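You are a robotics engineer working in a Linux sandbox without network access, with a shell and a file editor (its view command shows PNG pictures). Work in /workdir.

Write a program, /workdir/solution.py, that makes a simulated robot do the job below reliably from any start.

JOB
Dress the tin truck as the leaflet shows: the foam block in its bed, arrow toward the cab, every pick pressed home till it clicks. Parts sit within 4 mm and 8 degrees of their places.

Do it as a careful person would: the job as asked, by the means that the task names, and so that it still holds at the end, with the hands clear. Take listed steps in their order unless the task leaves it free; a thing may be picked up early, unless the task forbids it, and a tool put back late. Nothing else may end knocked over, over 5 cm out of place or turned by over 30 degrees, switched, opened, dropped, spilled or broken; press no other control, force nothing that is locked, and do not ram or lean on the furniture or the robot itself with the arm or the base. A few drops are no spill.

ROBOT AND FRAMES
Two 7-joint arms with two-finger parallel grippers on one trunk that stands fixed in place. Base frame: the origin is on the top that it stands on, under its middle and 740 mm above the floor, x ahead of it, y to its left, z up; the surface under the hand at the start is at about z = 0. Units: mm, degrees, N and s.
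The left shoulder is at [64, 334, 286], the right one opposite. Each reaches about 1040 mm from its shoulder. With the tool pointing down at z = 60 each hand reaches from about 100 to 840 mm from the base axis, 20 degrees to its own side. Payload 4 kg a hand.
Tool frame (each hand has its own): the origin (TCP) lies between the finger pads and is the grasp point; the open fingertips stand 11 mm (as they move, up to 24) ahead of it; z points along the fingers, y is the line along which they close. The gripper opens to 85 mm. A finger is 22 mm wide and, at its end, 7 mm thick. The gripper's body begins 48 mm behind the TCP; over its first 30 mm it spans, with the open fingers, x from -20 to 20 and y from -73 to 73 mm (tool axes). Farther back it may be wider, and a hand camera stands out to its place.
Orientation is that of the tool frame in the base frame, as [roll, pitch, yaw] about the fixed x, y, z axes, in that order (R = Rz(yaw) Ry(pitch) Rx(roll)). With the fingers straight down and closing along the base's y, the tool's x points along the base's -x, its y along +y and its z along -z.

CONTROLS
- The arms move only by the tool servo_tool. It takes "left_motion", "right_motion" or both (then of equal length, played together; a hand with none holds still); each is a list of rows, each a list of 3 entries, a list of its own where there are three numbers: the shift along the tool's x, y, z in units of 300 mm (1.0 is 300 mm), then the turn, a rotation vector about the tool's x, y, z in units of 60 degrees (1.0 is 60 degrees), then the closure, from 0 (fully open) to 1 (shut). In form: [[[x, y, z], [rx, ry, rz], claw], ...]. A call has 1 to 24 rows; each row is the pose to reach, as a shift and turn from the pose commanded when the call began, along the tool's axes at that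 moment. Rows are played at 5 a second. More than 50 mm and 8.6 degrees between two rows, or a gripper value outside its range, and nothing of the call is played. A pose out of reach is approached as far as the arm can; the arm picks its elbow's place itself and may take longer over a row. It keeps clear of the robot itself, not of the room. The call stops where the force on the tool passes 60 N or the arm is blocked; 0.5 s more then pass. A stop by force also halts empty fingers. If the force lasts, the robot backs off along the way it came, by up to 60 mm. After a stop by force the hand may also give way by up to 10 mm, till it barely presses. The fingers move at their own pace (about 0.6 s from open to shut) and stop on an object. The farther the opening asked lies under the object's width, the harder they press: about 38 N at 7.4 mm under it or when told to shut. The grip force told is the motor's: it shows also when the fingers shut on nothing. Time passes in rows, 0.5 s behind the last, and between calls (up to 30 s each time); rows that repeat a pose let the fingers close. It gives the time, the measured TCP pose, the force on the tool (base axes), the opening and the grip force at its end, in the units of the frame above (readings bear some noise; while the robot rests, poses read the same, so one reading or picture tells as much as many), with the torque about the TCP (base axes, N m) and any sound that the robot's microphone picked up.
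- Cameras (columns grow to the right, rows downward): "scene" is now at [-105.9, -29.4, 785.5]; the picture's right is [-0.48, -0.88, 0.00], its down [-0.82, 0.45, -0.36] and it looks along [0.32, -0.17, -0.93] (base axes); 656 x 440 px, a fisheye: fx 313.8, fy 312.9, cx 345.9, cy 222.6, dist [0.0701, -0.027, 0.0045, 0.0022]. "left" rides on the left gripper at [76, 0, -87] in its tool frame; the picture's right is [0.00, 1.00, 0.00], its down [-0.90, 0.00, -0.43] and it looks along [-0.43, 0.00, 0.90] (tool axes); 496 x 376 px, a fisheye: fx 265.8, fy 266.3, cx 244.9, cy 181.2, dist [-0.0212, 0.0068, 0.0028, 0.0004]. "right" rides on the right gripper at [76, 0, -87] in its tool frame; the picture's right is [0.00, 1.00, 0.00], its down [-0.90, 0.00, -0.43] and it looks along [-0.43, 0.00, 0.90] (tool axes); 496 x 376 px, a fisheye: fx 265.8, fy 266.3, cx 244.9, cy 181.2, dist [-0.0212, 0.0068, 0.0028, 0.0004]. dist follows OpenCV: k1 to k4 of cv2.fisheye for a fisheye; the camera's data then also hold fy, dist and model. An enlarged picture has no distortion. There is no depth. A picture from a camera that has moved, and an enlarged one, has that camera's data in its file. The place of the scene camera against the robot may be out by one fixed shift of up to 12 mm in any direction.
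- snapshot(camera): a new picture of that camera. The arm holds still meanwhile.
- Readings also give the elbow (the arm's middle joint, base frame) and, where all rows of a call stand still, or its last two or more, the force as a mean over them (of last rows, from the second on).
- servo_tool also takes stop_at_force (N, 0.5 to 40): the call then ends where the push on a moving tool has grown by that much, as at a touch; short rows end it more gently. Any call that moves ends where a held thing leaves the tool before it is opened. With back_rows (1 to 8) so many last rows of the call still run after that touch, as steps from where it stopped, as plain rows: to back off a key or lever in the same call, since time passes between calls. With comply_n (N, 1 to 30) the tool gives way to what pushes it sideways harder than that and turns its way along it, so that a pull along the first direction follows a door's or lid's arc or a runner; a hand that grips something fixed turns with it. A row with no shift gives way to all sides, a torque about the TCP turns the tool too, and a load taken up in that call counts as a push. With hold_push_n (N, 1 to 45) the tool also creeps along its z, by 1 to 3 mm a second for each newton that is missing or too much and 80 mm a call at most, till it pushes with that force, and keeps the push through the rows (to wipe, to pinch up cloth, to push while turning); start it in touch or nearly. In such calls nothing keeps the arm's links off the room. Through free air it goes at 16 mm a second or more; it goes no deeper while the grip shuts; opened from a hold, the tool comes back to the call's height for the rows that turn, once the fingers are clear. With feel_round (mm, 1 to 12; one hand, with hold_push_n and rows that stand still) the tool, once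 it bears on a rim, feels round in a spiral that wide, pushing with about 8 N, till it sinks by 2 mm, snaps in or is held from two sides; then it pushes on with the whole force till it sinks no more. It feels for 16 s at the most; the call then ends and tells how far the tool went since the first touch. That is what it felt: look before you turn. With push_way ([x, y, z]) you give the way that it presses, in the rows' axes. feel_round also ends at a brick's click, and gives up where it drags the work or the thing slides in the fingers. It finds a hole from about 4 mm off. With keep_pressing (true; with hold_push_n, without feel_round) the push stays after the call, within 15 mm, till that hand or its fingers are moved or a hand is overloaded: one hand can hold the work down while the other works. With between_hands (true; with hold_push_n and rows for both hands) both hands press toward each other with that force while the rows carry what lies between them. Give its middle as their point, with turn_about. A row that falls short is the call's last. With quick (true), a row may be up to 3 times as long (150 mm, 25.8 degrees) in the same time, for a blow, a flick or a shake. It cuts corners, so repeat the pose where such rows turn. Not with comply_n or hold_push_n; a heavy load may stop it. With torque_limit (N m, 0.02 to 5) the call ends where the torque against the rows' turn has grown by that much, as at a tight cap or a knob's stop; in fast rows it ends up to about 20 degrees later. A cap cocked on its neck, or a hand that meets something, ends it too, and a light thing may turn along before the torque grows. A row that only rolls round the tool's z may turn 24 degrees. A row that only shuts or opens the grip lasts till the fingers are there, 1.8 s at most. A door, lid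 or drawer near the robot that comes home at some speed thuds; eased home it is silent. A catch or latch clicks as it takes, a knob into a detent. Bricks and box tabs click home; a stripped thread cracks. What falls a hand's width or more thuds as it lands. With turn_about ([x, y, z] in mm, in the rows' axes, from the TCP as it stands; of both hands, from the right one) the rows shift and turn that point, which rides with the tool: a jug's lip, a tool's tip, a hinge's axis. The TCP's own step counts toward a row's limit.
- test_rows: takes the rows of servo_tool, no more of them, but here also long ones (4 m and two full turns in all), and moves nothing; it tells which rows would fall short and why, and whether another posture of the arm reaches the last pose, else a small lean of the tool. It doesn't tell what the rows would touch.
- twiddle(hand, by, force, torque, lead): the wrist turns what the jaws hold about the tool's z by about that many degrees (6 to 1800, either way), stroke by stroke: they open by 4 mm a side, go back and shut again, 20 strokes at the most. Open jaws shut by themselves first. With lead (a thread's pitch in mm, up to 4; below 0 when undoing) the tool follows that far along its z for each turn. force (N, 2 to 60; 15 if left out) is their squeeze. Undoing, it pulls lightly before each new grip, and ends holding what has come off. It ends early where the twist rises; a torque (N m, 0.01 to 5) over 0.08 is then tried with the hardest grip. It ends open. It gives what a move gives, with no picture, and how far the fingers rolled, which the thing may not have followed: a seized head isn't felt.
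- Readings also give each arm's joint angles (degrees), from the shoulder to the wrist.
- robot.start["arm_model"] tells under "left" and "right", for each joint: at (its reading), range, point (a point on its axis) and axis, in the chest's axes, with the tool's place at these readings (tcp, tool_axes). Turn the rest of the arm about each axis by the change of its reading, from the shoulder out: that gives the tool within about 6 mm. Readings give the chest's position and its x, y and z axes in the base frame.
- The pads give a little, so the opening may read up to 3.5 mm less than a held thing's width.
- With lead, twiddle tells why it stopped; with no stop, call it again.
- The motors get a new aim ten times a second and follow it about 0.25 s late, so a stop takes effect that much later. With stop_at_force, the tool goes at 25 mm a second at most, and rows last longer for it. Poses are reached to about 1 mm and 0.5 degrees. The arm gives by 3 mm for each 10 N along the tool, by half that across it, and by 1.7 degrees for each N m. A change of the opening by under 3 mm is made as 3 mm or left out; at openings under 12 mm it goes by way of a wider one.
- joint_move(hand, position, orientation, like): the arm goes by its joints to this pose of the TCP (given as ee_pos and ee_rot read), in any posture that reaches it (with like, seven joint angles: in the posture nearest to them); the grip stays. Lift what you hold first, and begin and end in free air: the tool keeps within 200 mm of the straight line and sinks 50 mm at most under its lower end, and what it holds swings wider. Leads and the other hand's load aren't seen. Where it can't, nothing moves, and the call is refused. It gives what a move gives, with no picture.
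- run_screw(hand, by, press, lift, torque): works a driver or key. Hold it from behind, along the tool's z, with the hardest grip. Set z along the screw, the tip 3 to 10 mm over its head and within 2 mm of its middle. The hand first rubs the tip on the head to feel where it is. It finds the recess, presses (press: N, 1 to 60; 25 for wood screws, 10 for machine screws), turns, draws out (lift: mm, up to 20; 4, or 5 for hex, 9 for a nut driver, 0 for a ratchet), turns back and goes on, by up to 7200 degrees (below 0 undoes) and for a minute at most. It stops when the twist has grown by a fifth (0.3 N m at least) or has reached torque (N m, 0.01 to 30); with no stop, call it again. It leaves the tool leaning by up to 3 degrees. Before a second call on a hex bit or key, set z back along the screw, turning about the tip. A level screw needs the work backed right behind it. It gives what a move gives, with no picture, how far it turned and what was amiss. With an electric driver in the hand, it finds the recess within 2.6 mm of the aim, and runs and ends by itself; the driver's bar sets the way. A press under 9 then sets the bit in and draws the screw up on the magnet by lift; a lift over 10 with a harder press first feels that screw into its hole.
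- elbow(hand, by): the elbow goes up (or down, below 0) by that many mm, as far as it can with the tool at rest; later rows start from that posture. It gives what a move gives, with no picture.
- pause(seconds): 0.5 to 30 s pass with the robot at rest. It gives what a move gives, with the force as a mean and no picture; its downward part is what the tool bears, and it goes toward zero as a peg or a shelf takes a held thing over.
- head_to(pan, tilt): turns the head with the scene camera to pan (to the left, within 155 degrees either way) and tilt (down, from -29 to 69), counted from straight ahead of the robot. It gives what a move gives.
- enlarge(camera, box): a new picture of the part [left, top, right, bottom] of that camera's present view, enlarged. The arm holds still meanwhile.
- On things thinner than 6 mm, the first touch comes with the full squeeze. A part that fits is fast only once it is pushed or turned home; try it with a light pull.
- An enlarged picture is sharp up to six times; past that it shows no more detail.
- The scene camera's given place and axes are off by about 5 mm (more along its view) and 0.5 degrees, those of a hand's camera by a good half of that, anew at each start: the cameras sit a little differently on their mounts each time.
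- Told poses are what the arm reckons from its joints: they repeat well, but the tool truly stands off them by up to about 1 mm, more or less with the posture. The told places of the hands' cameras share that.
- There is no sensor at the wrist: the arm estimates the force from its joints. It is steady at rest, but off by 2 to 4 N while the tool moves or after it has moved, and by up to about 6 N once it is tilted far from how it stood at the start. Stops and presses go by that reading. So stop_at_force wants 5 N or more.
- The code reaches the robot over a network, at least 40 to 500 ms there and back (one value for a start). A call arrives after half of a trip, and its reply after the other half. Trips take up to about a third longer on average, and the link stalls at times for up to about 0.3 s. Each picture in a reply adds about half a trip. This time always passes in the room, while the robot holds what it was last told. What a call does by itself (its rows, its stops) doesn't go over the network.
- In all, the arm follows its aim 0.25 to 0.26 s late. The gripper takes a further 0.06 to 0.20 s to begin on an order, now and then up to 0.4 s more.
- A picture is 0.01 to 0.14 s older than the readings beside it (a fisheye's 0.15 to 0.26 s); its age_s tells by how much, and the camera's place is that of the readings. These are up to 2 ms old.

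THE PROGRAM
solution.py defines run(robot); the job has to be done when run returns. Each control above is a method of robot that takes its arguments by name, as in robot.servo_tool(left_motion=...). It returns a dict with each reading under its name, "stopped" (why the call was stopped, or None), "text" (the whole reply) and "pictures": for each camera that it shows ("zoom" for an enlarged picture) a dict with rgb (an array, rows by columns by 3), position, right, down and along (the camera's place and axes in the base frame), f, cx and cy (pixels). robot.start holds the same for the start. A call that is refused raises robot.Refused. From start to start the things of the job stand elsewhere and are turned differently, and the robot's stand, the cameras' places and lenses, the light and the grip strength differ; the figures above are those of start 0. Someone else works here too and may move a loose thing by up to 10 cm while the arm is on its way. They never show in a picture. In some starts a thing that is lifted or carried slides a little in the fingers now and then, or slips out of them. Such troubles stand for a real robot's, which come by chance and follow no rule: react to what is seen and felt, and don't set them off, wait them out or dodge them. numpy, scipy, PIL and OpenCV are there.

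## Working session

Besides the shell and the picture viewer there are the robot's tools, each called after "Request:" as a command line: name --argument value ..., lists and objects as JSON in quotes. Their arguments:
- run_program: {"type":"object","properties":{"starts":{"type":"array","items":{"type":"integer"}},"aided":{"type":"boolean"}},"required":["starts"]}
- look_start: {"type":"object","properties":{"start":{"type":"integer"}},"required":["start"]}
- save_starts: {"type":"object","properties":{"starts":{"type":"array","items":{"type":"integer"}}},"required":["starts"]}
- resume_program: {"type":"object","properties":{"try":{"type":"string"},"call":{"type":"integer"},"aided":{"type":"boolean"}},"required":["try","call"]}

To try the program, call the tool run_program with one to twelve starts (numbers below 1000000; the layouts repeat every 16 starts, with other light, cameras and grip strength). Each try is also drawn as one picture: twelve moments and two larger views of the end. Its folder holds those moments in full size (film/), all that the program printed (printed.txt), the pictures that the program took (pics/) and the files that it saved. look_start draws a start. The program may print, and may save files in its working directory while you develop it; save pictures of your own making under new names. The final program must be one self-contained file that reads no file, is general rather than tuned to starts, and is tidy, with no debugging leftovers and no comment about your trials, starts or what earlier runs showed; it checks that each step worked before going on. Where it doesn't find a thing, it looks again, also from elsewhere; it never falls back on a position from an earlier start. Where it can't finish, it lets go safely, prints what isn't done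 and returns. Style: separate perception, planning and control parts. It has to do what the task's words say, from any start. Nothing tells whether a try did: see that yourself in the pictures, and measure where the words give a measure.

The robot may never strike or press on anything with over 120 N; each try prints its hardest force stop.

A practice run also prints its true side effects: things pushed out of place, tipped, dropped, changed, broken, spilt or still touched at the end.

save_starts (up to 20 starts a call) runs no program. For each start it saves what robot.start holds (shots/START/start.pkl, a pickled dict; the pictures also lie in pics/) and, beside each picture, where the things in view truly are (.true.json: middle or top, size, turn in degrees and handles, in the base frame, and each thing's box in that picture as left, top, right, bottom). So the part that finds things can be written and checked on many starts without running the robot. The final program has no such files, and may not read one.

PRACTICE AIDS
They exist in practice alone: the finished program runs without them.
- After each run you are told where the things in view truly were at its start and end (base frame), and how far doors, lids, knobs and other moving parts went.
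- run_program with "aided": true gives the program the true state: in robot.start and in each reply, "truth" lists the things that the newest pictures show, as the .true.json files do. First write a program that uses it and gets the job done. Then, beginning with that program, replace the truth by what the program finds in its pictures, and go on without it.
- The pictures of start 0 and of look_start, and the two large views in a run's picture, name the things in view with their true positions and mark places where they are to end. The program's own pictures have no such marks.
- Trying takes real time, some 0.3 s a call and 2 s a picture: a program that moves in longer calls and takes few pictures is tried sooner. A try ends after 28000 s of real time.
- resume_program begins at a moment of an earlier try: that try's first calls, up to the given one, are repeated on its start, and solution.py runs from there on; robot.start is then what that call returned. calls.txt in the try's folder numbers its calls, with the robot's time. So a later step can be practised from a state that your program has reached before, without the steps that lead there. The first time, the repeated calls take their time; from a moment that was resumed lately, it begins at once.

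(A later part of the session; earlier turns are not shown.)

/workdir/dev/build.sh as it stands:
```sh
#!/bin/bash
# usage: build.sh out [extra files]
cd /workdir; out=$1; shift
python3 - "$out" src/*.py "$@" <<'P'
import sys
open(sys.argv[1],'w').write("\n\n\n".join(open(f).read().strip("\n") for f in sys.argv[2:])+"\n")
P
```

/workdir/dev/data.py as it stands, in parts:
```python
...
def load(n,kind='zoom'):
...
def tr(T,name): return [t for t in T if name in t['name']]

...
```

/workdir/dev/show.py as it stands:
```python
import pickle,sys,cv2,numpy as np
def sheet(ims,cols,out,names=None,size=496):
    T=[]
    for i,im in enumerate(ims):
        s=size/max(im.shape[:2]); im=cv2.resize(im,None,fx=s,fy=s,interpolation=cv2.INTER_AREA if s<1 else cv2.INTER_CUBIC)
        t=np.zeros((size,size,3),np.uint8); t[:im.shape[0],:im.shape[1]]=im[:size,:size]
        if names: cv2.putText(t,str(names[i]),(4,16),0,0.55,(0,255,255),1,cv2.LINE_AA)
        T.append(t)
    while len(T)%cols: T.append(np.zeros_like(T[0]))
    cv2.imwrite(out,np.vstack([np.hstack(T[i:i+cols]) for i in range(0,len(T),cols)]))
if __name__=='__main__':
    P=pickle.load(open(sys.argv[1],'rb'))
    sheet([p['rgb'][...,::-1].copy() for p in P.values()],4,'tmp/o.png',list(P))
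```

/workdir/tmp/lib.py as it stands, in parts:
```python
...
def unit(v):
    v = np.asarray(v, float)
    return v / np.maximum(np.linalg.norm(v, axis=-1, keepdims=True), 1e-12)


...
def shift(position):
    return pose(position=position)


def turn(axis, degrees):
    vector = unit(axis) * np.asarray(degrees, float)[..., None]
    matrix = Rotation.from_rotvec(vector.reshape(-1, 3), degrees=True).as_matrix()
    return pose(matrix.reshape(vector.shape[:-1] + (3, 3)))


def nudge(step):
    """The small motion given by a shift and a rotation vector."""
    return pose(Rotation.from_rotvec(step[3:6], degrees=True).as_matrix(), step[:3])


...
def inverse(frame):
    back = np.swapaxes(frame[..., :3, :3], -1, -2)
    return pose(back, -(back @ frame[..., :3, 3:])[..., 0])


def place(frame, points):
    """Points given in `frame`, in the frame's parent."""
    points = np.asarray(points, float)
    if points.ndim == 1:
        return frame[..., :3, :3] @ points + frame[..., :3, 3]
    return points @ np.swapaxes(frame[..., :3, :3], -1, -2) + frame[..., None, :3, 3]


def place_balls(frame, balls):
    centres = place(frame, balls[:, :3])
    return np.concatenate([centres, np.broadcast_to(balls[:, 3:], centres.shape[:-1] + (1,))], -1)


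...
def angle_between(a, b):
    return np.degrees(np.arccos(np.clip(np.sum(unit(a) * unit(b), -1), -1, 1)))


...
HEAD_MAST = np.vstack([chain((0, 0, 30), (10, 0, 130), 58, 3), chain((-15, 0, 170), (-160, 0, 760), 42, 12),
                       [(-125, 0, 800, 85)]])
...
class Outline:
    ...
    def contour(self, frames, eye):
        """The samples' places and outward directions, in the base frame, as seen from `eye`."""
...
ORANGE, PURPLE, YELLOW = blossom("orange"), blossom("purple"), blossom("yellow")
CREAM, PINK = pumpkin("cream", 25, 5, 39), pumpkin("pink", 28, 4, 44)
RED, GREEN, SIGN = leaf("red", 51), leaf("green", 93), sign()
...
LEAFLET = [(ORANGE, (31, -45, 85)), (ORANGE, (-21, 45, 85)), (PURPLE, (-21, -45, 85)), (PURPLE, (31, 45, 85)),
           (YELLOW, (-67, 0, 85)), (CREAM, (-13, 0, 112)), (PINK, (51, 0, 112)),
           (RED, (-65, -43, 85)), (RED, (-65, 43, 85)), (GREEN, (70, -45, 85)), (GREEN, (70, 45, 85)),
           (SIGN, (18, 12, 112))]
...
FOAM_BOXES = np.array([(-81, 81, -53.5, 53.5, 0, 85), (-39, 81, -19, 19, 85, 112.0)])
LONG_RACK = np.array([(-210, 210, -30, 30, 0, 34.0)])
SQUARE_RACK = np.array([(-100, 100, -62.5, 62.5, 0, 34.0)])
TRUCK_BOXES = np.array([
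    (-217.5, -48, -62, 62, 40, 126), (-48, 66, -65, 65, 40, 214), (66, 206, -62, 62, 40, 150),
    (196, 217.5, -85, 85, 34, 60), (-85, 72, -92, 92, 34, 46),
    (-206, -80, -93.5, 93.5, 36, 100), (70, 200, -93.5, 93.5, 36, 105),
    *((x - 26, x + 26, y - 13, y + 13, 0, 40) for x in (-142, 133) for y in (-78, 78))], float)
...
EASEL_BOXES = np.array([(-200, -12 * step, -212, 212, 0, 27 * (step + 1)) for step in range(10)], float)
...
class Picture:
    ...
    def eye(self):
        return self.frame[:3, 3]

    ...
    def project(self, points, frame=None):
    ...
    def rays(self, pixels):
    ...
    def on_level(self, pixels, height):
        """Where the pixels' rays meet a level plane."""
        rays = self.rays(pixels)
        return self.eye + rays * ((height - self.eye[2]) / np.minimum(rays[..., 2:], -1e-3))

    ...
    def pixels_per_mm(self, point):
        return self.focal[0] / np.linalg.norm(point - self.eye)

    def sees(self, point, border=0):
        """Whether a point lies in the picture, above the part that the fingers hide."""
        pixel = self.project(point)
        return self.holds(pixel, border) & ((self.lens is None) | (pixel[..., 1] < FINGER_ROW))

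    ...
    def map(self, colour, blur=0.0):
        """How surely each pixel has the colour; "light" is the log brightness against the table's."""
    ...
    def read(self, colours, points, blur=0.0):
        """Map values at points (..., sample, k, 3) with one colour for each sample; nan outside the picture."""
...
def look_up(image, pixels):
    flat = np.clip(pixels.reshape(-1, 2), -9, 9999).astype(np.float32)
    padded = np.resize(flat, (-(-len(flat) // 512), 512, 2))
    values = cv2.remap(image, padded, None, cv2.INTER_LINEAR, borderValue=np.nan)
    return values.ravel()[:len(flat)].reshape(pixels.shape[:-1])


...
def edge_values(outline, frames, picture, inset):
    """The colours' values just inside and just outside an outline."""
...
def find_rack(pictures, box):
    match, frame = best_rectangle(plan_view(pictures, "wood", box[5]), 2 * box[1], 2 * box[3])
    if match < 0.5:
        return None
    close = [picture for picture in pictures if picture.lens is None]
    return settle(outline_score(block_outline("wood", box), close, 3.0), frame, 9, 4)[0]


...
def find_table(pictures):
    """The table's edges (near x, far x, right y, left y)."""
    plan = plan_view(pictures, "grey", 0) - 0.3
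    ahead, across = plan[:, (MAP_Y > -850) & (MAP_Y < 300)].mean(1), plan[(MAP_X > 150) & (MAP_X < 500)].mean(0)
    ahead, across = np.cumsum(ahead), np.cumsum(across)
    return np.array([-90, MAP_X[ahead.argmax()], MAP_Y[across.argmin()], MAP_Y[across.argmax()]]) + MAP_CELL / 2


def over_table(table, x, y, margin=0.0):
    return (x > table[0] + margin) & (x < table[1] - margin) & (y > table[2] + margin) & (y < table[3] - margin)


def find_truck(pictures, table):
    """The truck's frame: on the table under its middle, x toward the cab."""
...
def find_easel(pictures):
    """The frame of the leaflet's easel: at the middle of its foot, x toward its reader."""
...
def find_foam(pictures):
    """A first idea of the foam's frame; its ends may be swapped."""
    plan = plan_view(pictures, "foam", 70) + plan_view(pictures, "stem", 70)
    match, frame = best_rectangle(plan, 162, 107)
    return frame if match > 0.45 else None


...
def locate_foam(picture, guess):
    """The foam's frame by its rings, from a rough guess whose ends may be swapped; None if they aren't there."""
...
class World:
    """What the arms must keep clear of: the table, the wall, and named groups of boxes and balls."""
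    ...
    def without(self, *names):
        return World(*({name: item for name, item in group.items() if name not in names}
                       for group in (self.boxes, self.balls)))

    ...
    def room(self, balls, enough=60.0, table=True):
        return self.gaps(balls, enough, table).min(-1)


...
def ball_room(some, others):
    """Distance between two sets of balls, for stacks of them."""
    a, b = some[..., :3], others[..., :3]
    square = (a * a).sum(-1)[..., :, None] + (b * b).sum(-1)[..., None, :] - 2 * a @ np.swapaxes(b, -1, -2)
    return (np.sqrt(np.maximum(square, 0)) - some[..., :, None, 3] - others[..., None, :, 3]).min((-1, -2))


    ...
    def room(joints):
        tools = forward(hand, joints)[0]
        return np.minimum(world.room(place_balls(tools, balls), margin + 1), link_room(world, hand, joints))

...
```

```bash
cd /workdir; cat > src/44_picks.py <<'E'
# =============================================================================
# Perception: the picks
# =============================================================================

@dataclass(eq=False)
class Pick:
    kind: Kind
    frame: np.ndarray
    score: float = 0.0

    @property
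    def head(self):
        return place(self.frame, self.kind.head * Z)

    @property
    def middle(self):
        return place(self.frame, (self.kind.top - self.kind.foot) / 2 * Z)

    @property
    def balls(self):
        return place_balls(self.frame, self.kind.balls)


def evidence(kind, frames, picture, inset=1.5):
    """How well the stem, the head's colour and the head's rim show where a pick would be; nan if out of view."""
    stem = kind.outline.part == "stem"
    inside, outside = edge_values(kind.outline, frames, picture, np.where(stem, inset, 2.5 if kind is SIGN else 5.0))
    seen = np.isfinite(inside - outside)
    contrast, inside = np.where(seen, inside - outside, 0), np.where(seen, inside, 0)
    parts = np.stack([contrast[..., stem].mean(-1), inside[..., ~stem].mean(-1), contrast[..., ~stem].mean(-1)], -1)
    return parts, seen.mean(-1)


def pick_score(kind, frames, pictures, inset=1.5):
    parts, seen = map(np.array, zip(*(evidence(kind, frames, picture, inset) for picture in pictures)))
    return (parts @ (0.5, 0.2, 0.3)).sum(0) / np.maximum(seen.sum(0), 1.0)


def edge_offsets(outline, frame, picture, reach):
    """For each sample: its place, its outward direction, how far out the edge is seen, and how clearly."""
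    points, normals = outline.contour(frame, picture.eye)
    steps = np.linspace(-1, 1, 29) * (reach + 1.5 + 1.5 * outline.slack[:, None])
    values = picture.read(outline.colour, points[:, None] + normals[:, None] * steps[..., None])
    seen = np.isfinite(values).all(1) & picture.sees(points)
    values, rows = np.nan_to_num(values), np.arange(len(points))
    total = np.cumsum(values - 0.5, 1)
    run = total - np.minimum(np.minimum.accumulate(total, 1), 0)
    last = run.argmax(1)
    after = np.minimum(last + 1, 28)
    spacing = steps[:, 1] - steps[:, 0]
    share = (values[rows, last] - 0.5) / np.maximum(values[rows, last] - values[rows, after], 1e-3)
    clear = np.clip(run[rows, last] * spacing / 0.8, 0, 1) * (last < 27) * seen
    return points, normals, steps[rows, last] + np.clip(share, 0, 1) * spacing, clear


def fit_pick(kind, guess, pictures, drift, handle=None, slack=(15, 15, 15, 20, 20, 30), reaches=(7, 5, 3, 2, 1.5, 1)):
    """Fit a pick's frame to the edges in the pictures.

    `drift` is how far each camera may be off. `slack` is how far the guess may be off, along and about the axes
    of `handle`. Gives the frame and the covariance of that motion.
    """
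    handle = guess @ shift(kind.head * Z) if handle is None else handle
    prior = 1 / np.concatenate([slack, np.repeat(np.broadcast_to(drift, len(pictures)), 3)]) ** 2
    steps = np.zeros(len(prior))

    def moved():
        return handle @ nudge(steps[:6]) @ inverse(handle) @ guess

    for reach in reaches:
        slopes, offsets, weights = [], [], []
        for index, picture in enumerate(pictures):
            own = slice(6 + 3 * index, 9 + 3 * index)
            points, normals, offset, clear = edge_offsets(kind.outline, shift(steps[own]) @ moved(), picture, reach)
            lever = points - place(handle, steps[:3])
            slope = np.zeros((len(points), len(steps)))
            slope[:, :3], slope[:, own] = normals @ handle[:3, :3], normals
            slope[:, 3:6] = np.radians(np.cross(lever, normals) @ handle[:3, :3])
            noise = np.hypot(kind.outline.slack, 0.4 / picture.pixels_per_mm(points[0]))
            slopes, offsets, weights = slopes + [slope], offsets + [offset], weights + [(clear, noise)]
        slopes, offsets, (clear, noise) = np.vstack(slopes), np.concatenate(offsets), np.hstack(weights)
        change = np.zeros(len(steps))
        for tolerance in (reach, reach / 2, reach / 4, reach / 4):
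            weight = clear / noise ** 2 / (1 + (offsets - slopes @ change) ** 2 / (noise ** 2 + tolerance ** 2)) ** 2
            information = (slopes.T * weight) @ slopes + np.diag(prior)
            change = np.linalg.solve(information, slopes.T @ (weight * offsets) - prior * steps)
        steps += change
    return moved(), np.linalg.inv(information)[:6, :6], steps[6:].reshape(-1, 3)


@functools.lru_cache(maxsize=None)
def attitudes(count, rolls):
    """Turns whose z axes are spread evenly over all directions; x is level at the first roll."""
    height, heading = 1 - (2 * np.arange(count) + 1) / count, np.arange(count) * 137.508
    frames = turn(Z, heading) @ turn(X, np.degrees(np.arccos(height)))
    return (frames[:, None] @ turn(Z, np.arange(rolls) * 180 / rolls)).reshape(-1, 4, 4)


def pick_at(kind, anchor, height, pictures, drift):
    """The likeliest pick of a kind whose axis, at `height`, passes through `anchor`."""
    frames = shift(anchor) @ attitudes(*((1500, 3) if kind.flat else (500, 1))) @ shift(-height * Z)
    frames = frames[(place(frames, kind.tip)[:, 2] > -12) & (place(frames, kind.top * Z)[:, 2] > -12)]
    if not len(frames):
        return Pick(kind, shift(anchor))
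    scores = pick_score(kind, frames, pictures, 2.8) + 0.03 * frames[:, 2, 2] * (not kind.flat)
    found = []
    for _ in range(3):
        guess = frames[scores.argmax()]
        scores[angle_between(frames[:, :3, 2], guess[:3, 2]) < 12] = -1
        frame, _, shifts = fit_pick(kind, guess, pictures, drift)
        views = [evidence(kind, shift(offset) @ frame, picture) for offset, picture in zip(shifts, pictures)]
        parts, seen = map(np.array, zip(*views))
        score = (parts @ (0.5, 0.2, 0.3)).sum() / max(seen.sum(), 1.0)
        found.append(Pick(kind, frame, score))
    return max(found, key=lambda pick: pick.score + 0.03 * pick.frame[2, 2] * (not kind.flat))


def peaks(picture, colour, radius, distance, least):
    """Pixels at which a patch of a colour, about `radius` across, stands out, and by how much."""
    size = radius * picture.focal[0] / distance
    shrink = max(1, int(size / 4))
    small = cv2.resize(picture.map(colour), None, fx=1 / shrink, fy=1 / shrink, interpolation=cv2.INTER_AREA)
    response = 2 * (cv2.GaussianBlur(small, (0, 0), 0.55 * size / shrink) - cv2.GaussianBlur(small, (0, 0), 1.3 * size / shrink))
    rows, columns = np.nonzero((response >= cv2.dilate(response, np.ones((7, 7)))) & (response > least))
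    return (np.column_stack([columns, rows]) + 0.5) * shrink - 0.5, response[rows, columns]


def anchors(colour, radius, rest, pictures, plausible):
    """Points at which the pictures agree on a patch of a colour, the best first."""
    heights, found = np.arange(4, 230, 4.0), []
    for picture in pictures:
        distance = (picture.eye[2] - rest) / max(0.4, -picture.rays(picture.size / (2, 2 if picture.lens is None else 3.4))[2])
        for pixel, response in zip(*peaks(picture, colour, radius, distance, 0.2)):
            points = picture.on_level(np.tile(pixel, (len(heights), 1)), heights[:, None])
            total, count = np.zeros(len(heights)), np.full(len(heights), 0.3)
            for other in pictures:
                share = other.sees(points, 3) * unit(other.eye - points)[:, 2] ** 4
                if share.any():
                    blur = 0.3 * radius * other.focal[0] / (other.eye[2] - rest)
                    total += share * np.nan_to_num(look_up(other.map(colour, blur), other.project(points)))
                    count += share
            agreement = total / count + 0.1 * np.exp(-((heights - rest) / 15) ** 2)
            best = agreement.argmax()
            if picture.sees(points[best]) and unit(picture.eye - points[best])[2] > 0.3:
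                found.append((agreement[best] * np.sqrt(response) * (1 if picture.lens is None else 0.8), points[best]))
    points = []
    for _, point in sorted(found, key=lambda item: -item[0]):
        if plausible(point) and all(np.linalg.norm(point - other) > 22 for other in points):
            points.append(point)
    return points


def clearest(pictures, point, count):
    """The pictures that show a point best."""
    seeing = [picture for picture in pictures if picture.sees(point, 5)]
    return sorted(seeing, key=lambda picture: -picture.pixels_per_mm(point) * unit(picture.eye - point)[2] ** 2)[:count]


def find_picks(kind, count, pictures, plausible, drift):
    """Up to `count` picks of a kind; `plausible` rules out places that are taken by something else."""
    found = []
    rest = 5 if kind.flat else kind.girth / 2
    searches = [(kind.colour, 13 if kind.flat else 0.45 * kind.girth, rest, kind.head), ("stem", 6, rest + 2, 3)]
    for colour, radius, rest, height in searches[:1 if kind is SIGN else 2]:
        for anchor in anchors(colour, radius, rest, pictures, plausible)[:count + 4]:
            if any(ball_room(pick.balls, np.array([[*anchor, 0]])) < 8 for pick in found if pick.score > SURE):
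                continue
            pick = pick_at(kind, anchor, height, clearest(pictures, anchor, 4), drift)
            found = [other for other in found if np.linalg.norm(other.head - pick.head) > 25 or other.score > pick.score]
            if pick.score > LIKELY and plausible(pick.head) and all(np.linalg.norm(other.head - pick.head) > 25 for other in found):
                found.append(pick)
            if sum(pick.score > SURE for pick in found) >= count:
                return sorted(found, key=lambda pick: -pick.score)[:count]
    return sorted(found, key=lambda pick: -pick.score)[:count]


SURE, LIKELY = 0.5, 0.25
E
cat > tmp/t.py <<'E'
import sys,time; sys.path.insert(0,'/workdir/dev')
from data import *
import os
def statics(n,P):
    f=f'/workdir/tmp/st{n}.pkl'
    if os.path.exists(f): return pickle.load(open(f,'rb'))
    tb=find_table(P); F=find_foam(P); p=min((p for p in P if p.lens is None),key=lambda p:np.abs(p.project(F[:3,3]+[0,0,85])-248).max())
    S=dict(table=tb,truck=find_truck(P,tb),long=find_rack(P,LONG_RACK[0]),square=find_rack(P,SQUARE_RACK[0]),easel=find_easel(P),foam=locate_foam(p,F)[0])
    pickle.dump(S,open(f,'wb')); return S
if __name__=='__main__':
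  for n in (map(int,sys.argv[1:]) if sys.argv[1:] else range(16,32)):
    P,T=load(n,'all'); S=statics(n,P); t0=time.time()
    W=World(dict(truck=(S['truck'],TRUCK_BOXES),easel=(S['easel'],EASEL_BOXES),foam=(S['foam'],FOAM_BOXES),long=(S['long'],LONG_RACK),square=(S['square'],SQUARE_RACK)),dict(mast=HEAD_MAST))
    got=[]
    def plausible(x):
        b=np.array([[*x,0.]])
        return over_table(S['table'],x[0],x[1],-25) and W.without('long','square').room(b,table=False)>3 and all(ball_room(p.balls,b)>4 for p in got)
    line=[]
    for kind in [PURPLE,PINK,YELLOW,ORANGE,RED,GREEN,CREAM,SIGN]:
        c=sum(k is kind for k,_ in LEAFLET); F=find_picks(kind,c,P,plausible,2.5); got+=F
        for p in F:
            tt=tr(T,kind.name); L={CREAM:77,PINK:82}.get(kind,kind.top+kind.foot); mid=place(p.frame,(L/2-kind.foot)*Z)
            t=min(tt,key=lambda t:np.linalg.norm(t['centre']-mid)) if tt else None
            e=np.linalg.norm(t['centre']-mid) if t else -1; dt=angle_between(p.frame[:3,2],Z)-t['tilt'] if t else 0
            line.append('%s %.2f'%(kind.name[:3],p.score)+(' [e%.0f dt%.0f t%d]'%(e,dt,t['tilt'] if t else -1) if e>8 or abs(dt)>10 or not t else ''))
        if len(F)<c: line.append('MISS '+kind.name)
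        for p in P: p.maps={k:v for k,v in p.maps.items() if k=='cells' or k[0]=='stem'}
    print(n,', '.join(line),round(time.time()-t0))
E
export OMP_NUM_THREADS=1 OPENBLAS_NUM_THREADS=1; python3 tmp/t.py 16 17 18 19 20 21 22 23 > tmp/a.txt 2>&1 & sleep 2; python3 tmp/t.py 24 25 26 27 28 29 30 31 > tmp/b.txt 2>&1; wait; cat tmp/a.txt tmp/b.txt
```

```text
16 pur 0.73 [e8 dt-1 t90], pur 0.70, pin 0.62 [e6 dt-10 t84], yel 0.62, ora 0.66, ora 0.47, red 0.58, red 0.57 [e15 dt-0 t92], gre 0.66, gre 0.56, cre 0.61, sig 0.42 [e655 dt170 t0] 7
17 pur 0.80, pur 0.78, pin 0.58 [e6 dt-17 t96], yel 0.75, ora 0.69, ora 0.66, red 0.76, red 0.73, gre 0.77, gre 0.76, cre 0.60, sig 0.52 [e357 dt108 t0] 5
18 pur 0.75, pur 0.75, pin 0.73 [e9 dt-3 t84], yel 0.74, ora 0.59, ora 0.51 [e9 dt7 t90], red 0.81 [e11 dt-1 t92], red 0.69 [e17 dt1 t92], gre 0.67 [e9 dt1 t91], gre 0.64 [e12 dt-1 t91], cre 0.61, sig 0.50 [e331 dt122 t0] 4
19 pur 0.74, pur 0.65, pin 0.62 [e1 dt-10 t84], yel 0.73, ora 0.62, ora 0.43 [e17 dt39 t12], red 0.69 [e8 dt-0 t92], red 0.65, gre 0.53, gre 0.33, cre 0.66, sig 0.27 [e654 dt113 t0] 10
20 pur 0.75, pur 0.75, pin 0.69, yel 0.72, ora 0.67, ora 0.63, red 0.71, red 0.68, gre 0.64, gre 0.59, cre 0.59 [e7 dt17 t96], sig 0.40 [e631 dt109 t0] 5
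21 pur 0.75 [e9 dt-1 t90], pur 0.63 [e8 dt-1 t90], pin 0.52 [e17 dt148 t0], yel 0.71 [e12 dt13 t90], ora 0.73, ora 0.64 [e11 dt-2 t90], red 0.75, red 0.72, gre 0.82, gre 0.73 [e121 dt5 t92], cre 0.61, sig 0.37 [e703 dt135 t0] 6
22 pur 0.81, pur 0.79 [e9 dt1 t90], pin 0.74, yel 0.47 [e17 dt46 t0], ora 0.68, ora 0.66 [e11 dt-6 t90], red 0.81, red 0.67 [e9 dt-1 t92], gre 0.84, gre 0.76, cre 0.57, sig 0.46 [e646 dt117 t0] 7
23 pur 0.80, pur 0.69 [e9 dt-5 t136], pin 0.69, yel 0.75, ora 0.63, ora 0.39 [e14 dt34 t0], red 0.77 [e11 dt0 t92], red 0.76, gre 0.78, gre 0.74, cre 0.64, sig 0.51 [e894 dt115 t0] 6
24 pur 0.80, pur 0.79 [e10 dt4 t90], pin 0.70, yel 0.67 [e17 dt5 t90], ora 0.70, ora 0.67, red 0.81 [e12 dt-1 t92], red 0.65, gre 0.69 [e12 dt0 t91], gre 0.65, cre 0.54 [e27 dt94 t0], sig 0.50 [e412 dt116 t0] 5
25 pur 0.80, pur 0.72, pin 0.72, yel 0.65 [e8 dt24 t90], ora 0.70, ora 0.65, red 0.76, red 0.63, gre 0.53, gre 0.42 [e118 dt5 t91], cre 0.64 [e8 dt12 t96], sig 0.29 [e578 dt119 t0] 10
26 pur 0.75, pur 0.56, pin 0.70, yel 0.80, ora 0.65 [e7 dt15 t90], ora 0.54 [e11 dt14 t90], red 0.79, red 0.40 [e45 dt91 t43], gre 0.70, gre 0.65, cre 0.59, sig 0.50 [e423 dt115 t0] 9
27 pur 0.78, pur 0.75, pin 0.54 [e5 dt-17 t57], yel 0.54 [e30 dt102 t3], ora 0.74, ora 0.59 [e9 dt4 t90], red 0.87, red 0.71, gre 0.89, gre 0.86, cre 0.65, sig 0.26 [e540 dt126 t0] 6
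28 pur 0.77, pur 0.67 [e11 dt-1 t90], pin 0.54 [e14 dt153 t7], yel 0.75 [e9 dt-1 t90], ora 0.67 [e8 dt-1 t90], ora 0.54, red 0.76, red 0.64 [e10 dt1 t92], gre 0.74, gre 0.66, cre 0.57, sig 0.51 [e340 dt103 t0] 5
29 pur 0.76, pur 0.73, pin 0.60 [e4 dt-21 t84], yel 0.76, ora 0.73, ora 0.60, red 0.74, red 0.41 [e188 dt-0 t92], gre 0.73, gre 0.62, cre 0.63 [e11 dt5 t96], sig 0.29 [e419 dt129 t0] 9
30 pur 0.80 [e9 dt4 t90], pur 0.60 [e14 dt19 t90], pin 0.79, yel 0.76, ora 0.64 [e9 dt-1 t90], ora 0.63 [e10 dt3 t90], red 0.60, red 0.29 [e298 dt-9 t92], gre 0.69, gre 0.39 [e516 dt167 t0], cre 0.63 [e19 dt7 t96], sig 0.36 [e669 dt154 t0] 12
31 pur 0.79, pur 0.78, pin 0.76, yel 0.79, ora 0.64, ora 0.59 [e10 dt-1 t90], red 0.61, red 0.56 [e204 dt68 t92], gre 0.76, gre 0.73, cre 0.49 [e5 dt-27 t96], sig 0.46 [e715 dt145 t0] 7
```

```bash
cd /workdir && wc -l src/*.py dev/*.py tmp/t.py && cat dev/build.sh && cat src/00_head.py src/10_geometry.py src/20_robot.py
```

```text
   18 src/00_head.py
   93 src/10_geometry.py
   91 src/20_robot.py
  147 src/30_things.py
  152 src/40_picture.py
  234 src/42_large.py
  176 src/44_picks.py
  123 src/50_world.py
   23 src/52_views.py
   94 src/60_control.py
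  137 dev/base.py
   19 dev/d1.py
   21 dev/data.py
   15 dev/e1.py
   22 dev/e2.py
   25 dev/e3.py
   34 dev/e4.py
   35 dev/e5.py
   50 dev/e6.py
   10 dev/e7.py
   21 dev/fake.py
   18 dev/mos.py
   13 dev/show.py
    4 dev/sv.py
   28 tmp/t.py
 1603 total
#!/bin/bash
# usage: build.sh out [extra files]
cd /workdir; out=$1; shift
python3 - "$out" src/*.py "$@" <<'P'
import sys
open(sys.argv[1],'w').write("\n\n\n".join(open(f).read().strip("\n") for f in sys.argv[2:])+"\n")
P
"""Dress the tin truck: the foam block goes into the bed, then twelve picks are pressed into it.

Parts: geometry, models of the robot and the things, perception, planning, control, and the job.
"""
import functools
from dataclasses import dataclass, field

import cv2
import numpy as np
from scipy.optimize import least_squares
from scipy.spatial.distance import cdist
from scipy.spatial.transform import Rotation

cv2.setNumThreads(1)


class Setback(Exception):
    """A step did not work; it may be tried again."""
# =============================================================================
# Geometry: poses are 4 x 4 matrices (or stacks of them), in mm and degrees
# =============================================================================

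X, Y, Z = np.eye(3)


def unit(v):
    v = np.asarray(v, float)
    return v / np.maximum(np.linalg.norm(v, axis=-1, keepdims=True), 1e-12)


def pose(rotation=np.eye(3), position=(0, 0, 0)):
    rotation, position = np.asarray(rotation, float), np.asarray(position, float)
    out = np.zeros(np.broadcast_shapes(rotation.shape[:-2], position.shape[:-1]) + (4, 4))
    out[..., :3, :3], out[..., :3, 3], out[..., 3, 3] = rotation, position, 1
    return out


def shift(position):
    return pose(position=position)


def turn(axis, degrees):
    vector = unit(axis) * np.asarray(degrees, float)[..., None]
    matrix = Rotation.from_rotvec(vector.reshape(-1, 3), degrees=True).as_matrix()
    return pose(matrix.reshape(vector.shape[:-1] + (3, 3)))


def nudge(step):
    """The small motion given by a shift and a rotation vector."""
    return pose(Rotation.from_rotvec(step[3:6], degrees=True).as_matrix(), step[:3])


def upright(x, y, yaw, z=0.0):
    return shift(np.stack(np.broadcast_arrays(x, y, z), -1)) @ turn(Z, yaw)


def inverse(frame):
    back = np.swapaxes(frame[..., :3, :3], -1, -2)
    return pose(back, -(back @ frame[..., :3, 3:])[..., 0])


def place(frame, points):
    """Points given in `frame`, in the frame's parent."""
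    points = np.asarray(points, float)
    if points.ndim == 1:
        return frame[..., :3, :3] @ points + frame[..., :3, 3]
    return points @ np.swapaxes(frame[..., :3, :3], -1, -2) + frame[..., None, :3, 3]


def place_balls(frame, balls):
    centres = place(frame, balls[:, :3])
    return np.concatenate([centres, np.broadcast_to(balls[:, 3:], centres.shape[:-1] + (1,))], -1)


def frame_along(axis, origin, x_hint=X):
    """A frame whose z is `axis` and whose x is as near to `x_hint` as can be."""
    z = unit(axis)
    y = unit(np.cross(z, np.asarray(x_hint, float) + 1e-6 * np.array([0.3, 0.9, 0.5])))
    return pose(np.stack([np.cross(y, z), y, z], -1), origin)


def yaw_of(frame):
    return np.degrees(np.arctan2(frame[..., 1, 0], frame[..., 0, 0]))


def angle_between(a, b):
    return np.degrees(np.arccos(np.clip(np.sum(unit(a) * unit(b), -1), -1, 1)))


def apart(a, b):
    """Distance and angle between two poses."""
    trace = np.sum(a[..., :3, :3] * b[..., :3, :3], (-1, -2))
    return (np.linalg.norm(a[..., :3, 3] - b[..., :3, 3], axis=-1),
            np.degrees(np.arccos(np.clip((trace - 1) / 2, -1, 1))))


def between(a, b, shares):
    """Poses on the straight way from a to b."""
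    step, shares = inverse(a) @ b, np.asarray(shares, float)[:, None]
    vector = Rotation.from_matrix(step[:3, :3]).as_rotvec()
    return a @ pose(Rotation.from_rotvec(shares * vector).as_matrix(), shares * step[:3, 3])


def chain(start, end, radius, count):
    """Balls (x, y, z, radius) along a line."""
    centres = np.linspace(np.asarray(start, float), np.asarray(end, float), count, axis=-2)
    return np.concatenate([centres, np.full(centres.shape[:-1] + (1,), float(radius))], -1)


def grid(*axes):
    return np.stack(np.meshgrid(*axes, indexing="ij"), -1).reshape(-1, len(axes)).astype(float)
# =============================================================================
# Model of the robot
# =============================================================================

HANDS = ("right", "left")
OTHER = {"left": "right", "right": "left"}
SHOULDER = {"left": np.array([60.0, 330.0, 286.0]), "right": np.array([60.0, -330.0, 286.0])}
JOINT_SIGN = {"left": np.array([-1, 1, 1, 1, 1, 1, 1.0]), "right": np.array([1, 1, -1, 1, -1, 1, -1.0])}
JOINT_LOW = np.array([-150, -126, -175, 14, -170, 12, -170.0])   # the arm is never stretched, the wrist never flipped
JOINT_HIGH = np.array([150, 126, 175, 145, 170, 117, 170.0])
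UPPER_ARM, FOREARM, HAND_LENGTH = 420.8, 314.3, 309.5
FLANGE = turn(Z, 180.0)
FULL_GAP = 85.0
CAMERA_MOUNT = pose(np.array([[0, -0.9027, -0.4303], [1, 0, 0], [0, -0.4303, 0.9027]]), (76, 0, -87))
FINGER_ROW = 225                                                 # the fingers hide the picture below this row
FREE_VIEW_TILT = 14.0                                            # to the middle of the part above it
HAND_BULK = np.array([(0, 0, -20, 45), (0, 0, -85, 70), (70, 0, -125, 50), (0, 0, -170, 45.0)])
DETOUR_SPREAD = np.array([20, 20, 0, 25, 20, 20, 15.0])
WALL_Y = 430.0                                                   # a wall runs close behind the left shoulder
HEAD_MAST = np.vstack([chain((0, 0, 30), (10, 0, 130), 58, 3), chain((-15, 0, 170), (-160, 0, 760), 42, 12),
                       [(-125, 0, 800, 85)]])


def forward(hand, joints):
    """Tool pose, elbow and wrist for joint angles."""
    q = np.moveaxis(np.asarray(joints, float) * JOINT_SIGN[hand], -1, 0)
    elbow = shift(SHOULDER[hand]) @ turn(Z, q[0]) @ turn(Y, q[1]) @ turn(Z, q[2]) @ shift(Z * UPPER_ARM)
    wrist = elbow @ turn(Y, q[3]) @ shift(Z * FOREARM)
    tool = wrist @ turn(Z, q[4]) @ turn(Y, q[5]) @ turn(Z, q[6]) @ shift(Z * HAND_LENGTH) @ FLANGE
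    return tool, elbow[..., :3, 3], wrist[..., :3, 3]


def posture(hand, tools):
    """Joint angles, elbow up, that reach the tool poses. Out of reach, the arm comes out stretched."""
    reach = tools[..., :3, 3] - HAND_LENGTH * tools[..., :3, 2] - SHOULDER[hand]
    length = np.linalg.norm(reach, axis=-1)
    bend = np.arccos(np.clip((length ** 2 - UPPER_ARM ** 2 - FOREARM ** 2) / (2 * UPPER_ARM * FOREARM), -1, 1))
    lean = np.arccos(reach[..., 2] / length) - np.arctan2(FOREARM * np.sin(bend), UPPER_ARM + FOREARM * np.cos(bend))
    heading = np.arctan2(reach[..., 1], reach[..., 0])
    wrist = inverse(turn(Z, np.degrees(heading)) @ turn(Y, np.degrees(lean + bend))) @ tools @ FLANGE
    angles = [heading, lean, np.zeros_like(lean), bend, np.arctan2(wrist[..., 1, 2], wrist[..., 0, 2]),
              np.arccos(np.clip(wrist[..., 2, 2], -1, 1)), np.arctan2(wrist[..., 2, 1], -wrist[..., 2, 0])]
    return np.degrees(np.stack(angles, -1)) * JOINT_SIGN[hand]


def joint_room(joints):
    return np.minimum(joints - JOINT_LOW, JOINT_HIGH - joints).min(-1)


def swivel_of(hand, joints):
    _, elbow, wrist = forward(hand, joints)
    along = unit(wrist - SHOULDER[hand])
    up, arm = unit(Z - along * along[2]), elbow - SHOULDER[hand]
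    return np.degrees(np.arctan2(arm @ np.cross(along, up), arm @ up))


def fingertip(gap):
    """How far the fingertips stand ahead of the TCP."""
    return -33.2 + np.sqrt(57.2 ** 2 - (gap / 2 - 5.2) ** 2)


@functools.lru_cache(maxsize=None)
def hand_balls(gap):
    """The gripper with its camera as balls in the tool frame."""
    half, tip = gap / 2, fingertip(gap)
    crank = (0, 55 + 7 * min(1, gap / 45), -63 - 25 * gap / FULL_GAP)
    finger = np.vstack([
        grid([-10.5, 10.5], [half + 0.5, half + 6.5], [tip - 0.5], [0.5]),
        grid([-7.5, 0, 7.5], [half + 3.5], tip - np.array([3.5, 11, 20, 31]), [3.6]),
        grid([-2.5, 2.5], [half + 6.7], tip - np.array([12, 22, 33]), [6.6]),
        grid([-7, 7], [half + 8], [tip - 45], [8]),
        *(chain((x, half + 24, tip - 50), np.add(crank, (x, 0, 0)), 8.5, 4) for x in (-6, 6)),
        *(chain((x, half + 7, tip - 58), (x, 14, -76), 8, 3) for x in (-12, 12))])
    body = np.vstack([grid([0], [-10, 10], [-62], [16]), grid([0], [-25, 0, 25], [-84], [19]),
                      grid([-20, 20], [-17, 17], [-116], [16]), chain((0, 0, -135), (0, 0, -200), 40, 3),
                      grid([-45], [-9, 9], [-96, -112], [15]), [(80, 0, -101, 20), (52, 0, -118, 10)],
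                      grid([62], [-28, 0, 28], [-156], [22])])
    return np.vstack([finger, finger * (1, -1, 1, 1), body])


def arm_balls(hand, joints):
    """Tool pose, and the links from shoulder to gripper as balls."""
    tool, elbow, wrist = forward(hand, joints)
    shoulder = np.broadcast_to(SHOULDER[hand], elbow.shape)
    links = np.concatenate([chain(shoulder, elbow, 54, 7)[..., 1:, :], chain(elbow, wrist, 50, 6)[..., 1:, :],
                            chain(wrist, wrist + 80 * tool[..., :3, 2], 45, 3)[..., 1:, :]], -2)
    return tool, links


def column_balls(hand):
    return chain(SHOULDER[hand] * (1, 1, 0) + 20 * Z, SHOULDER[hand], 56, 7)
```

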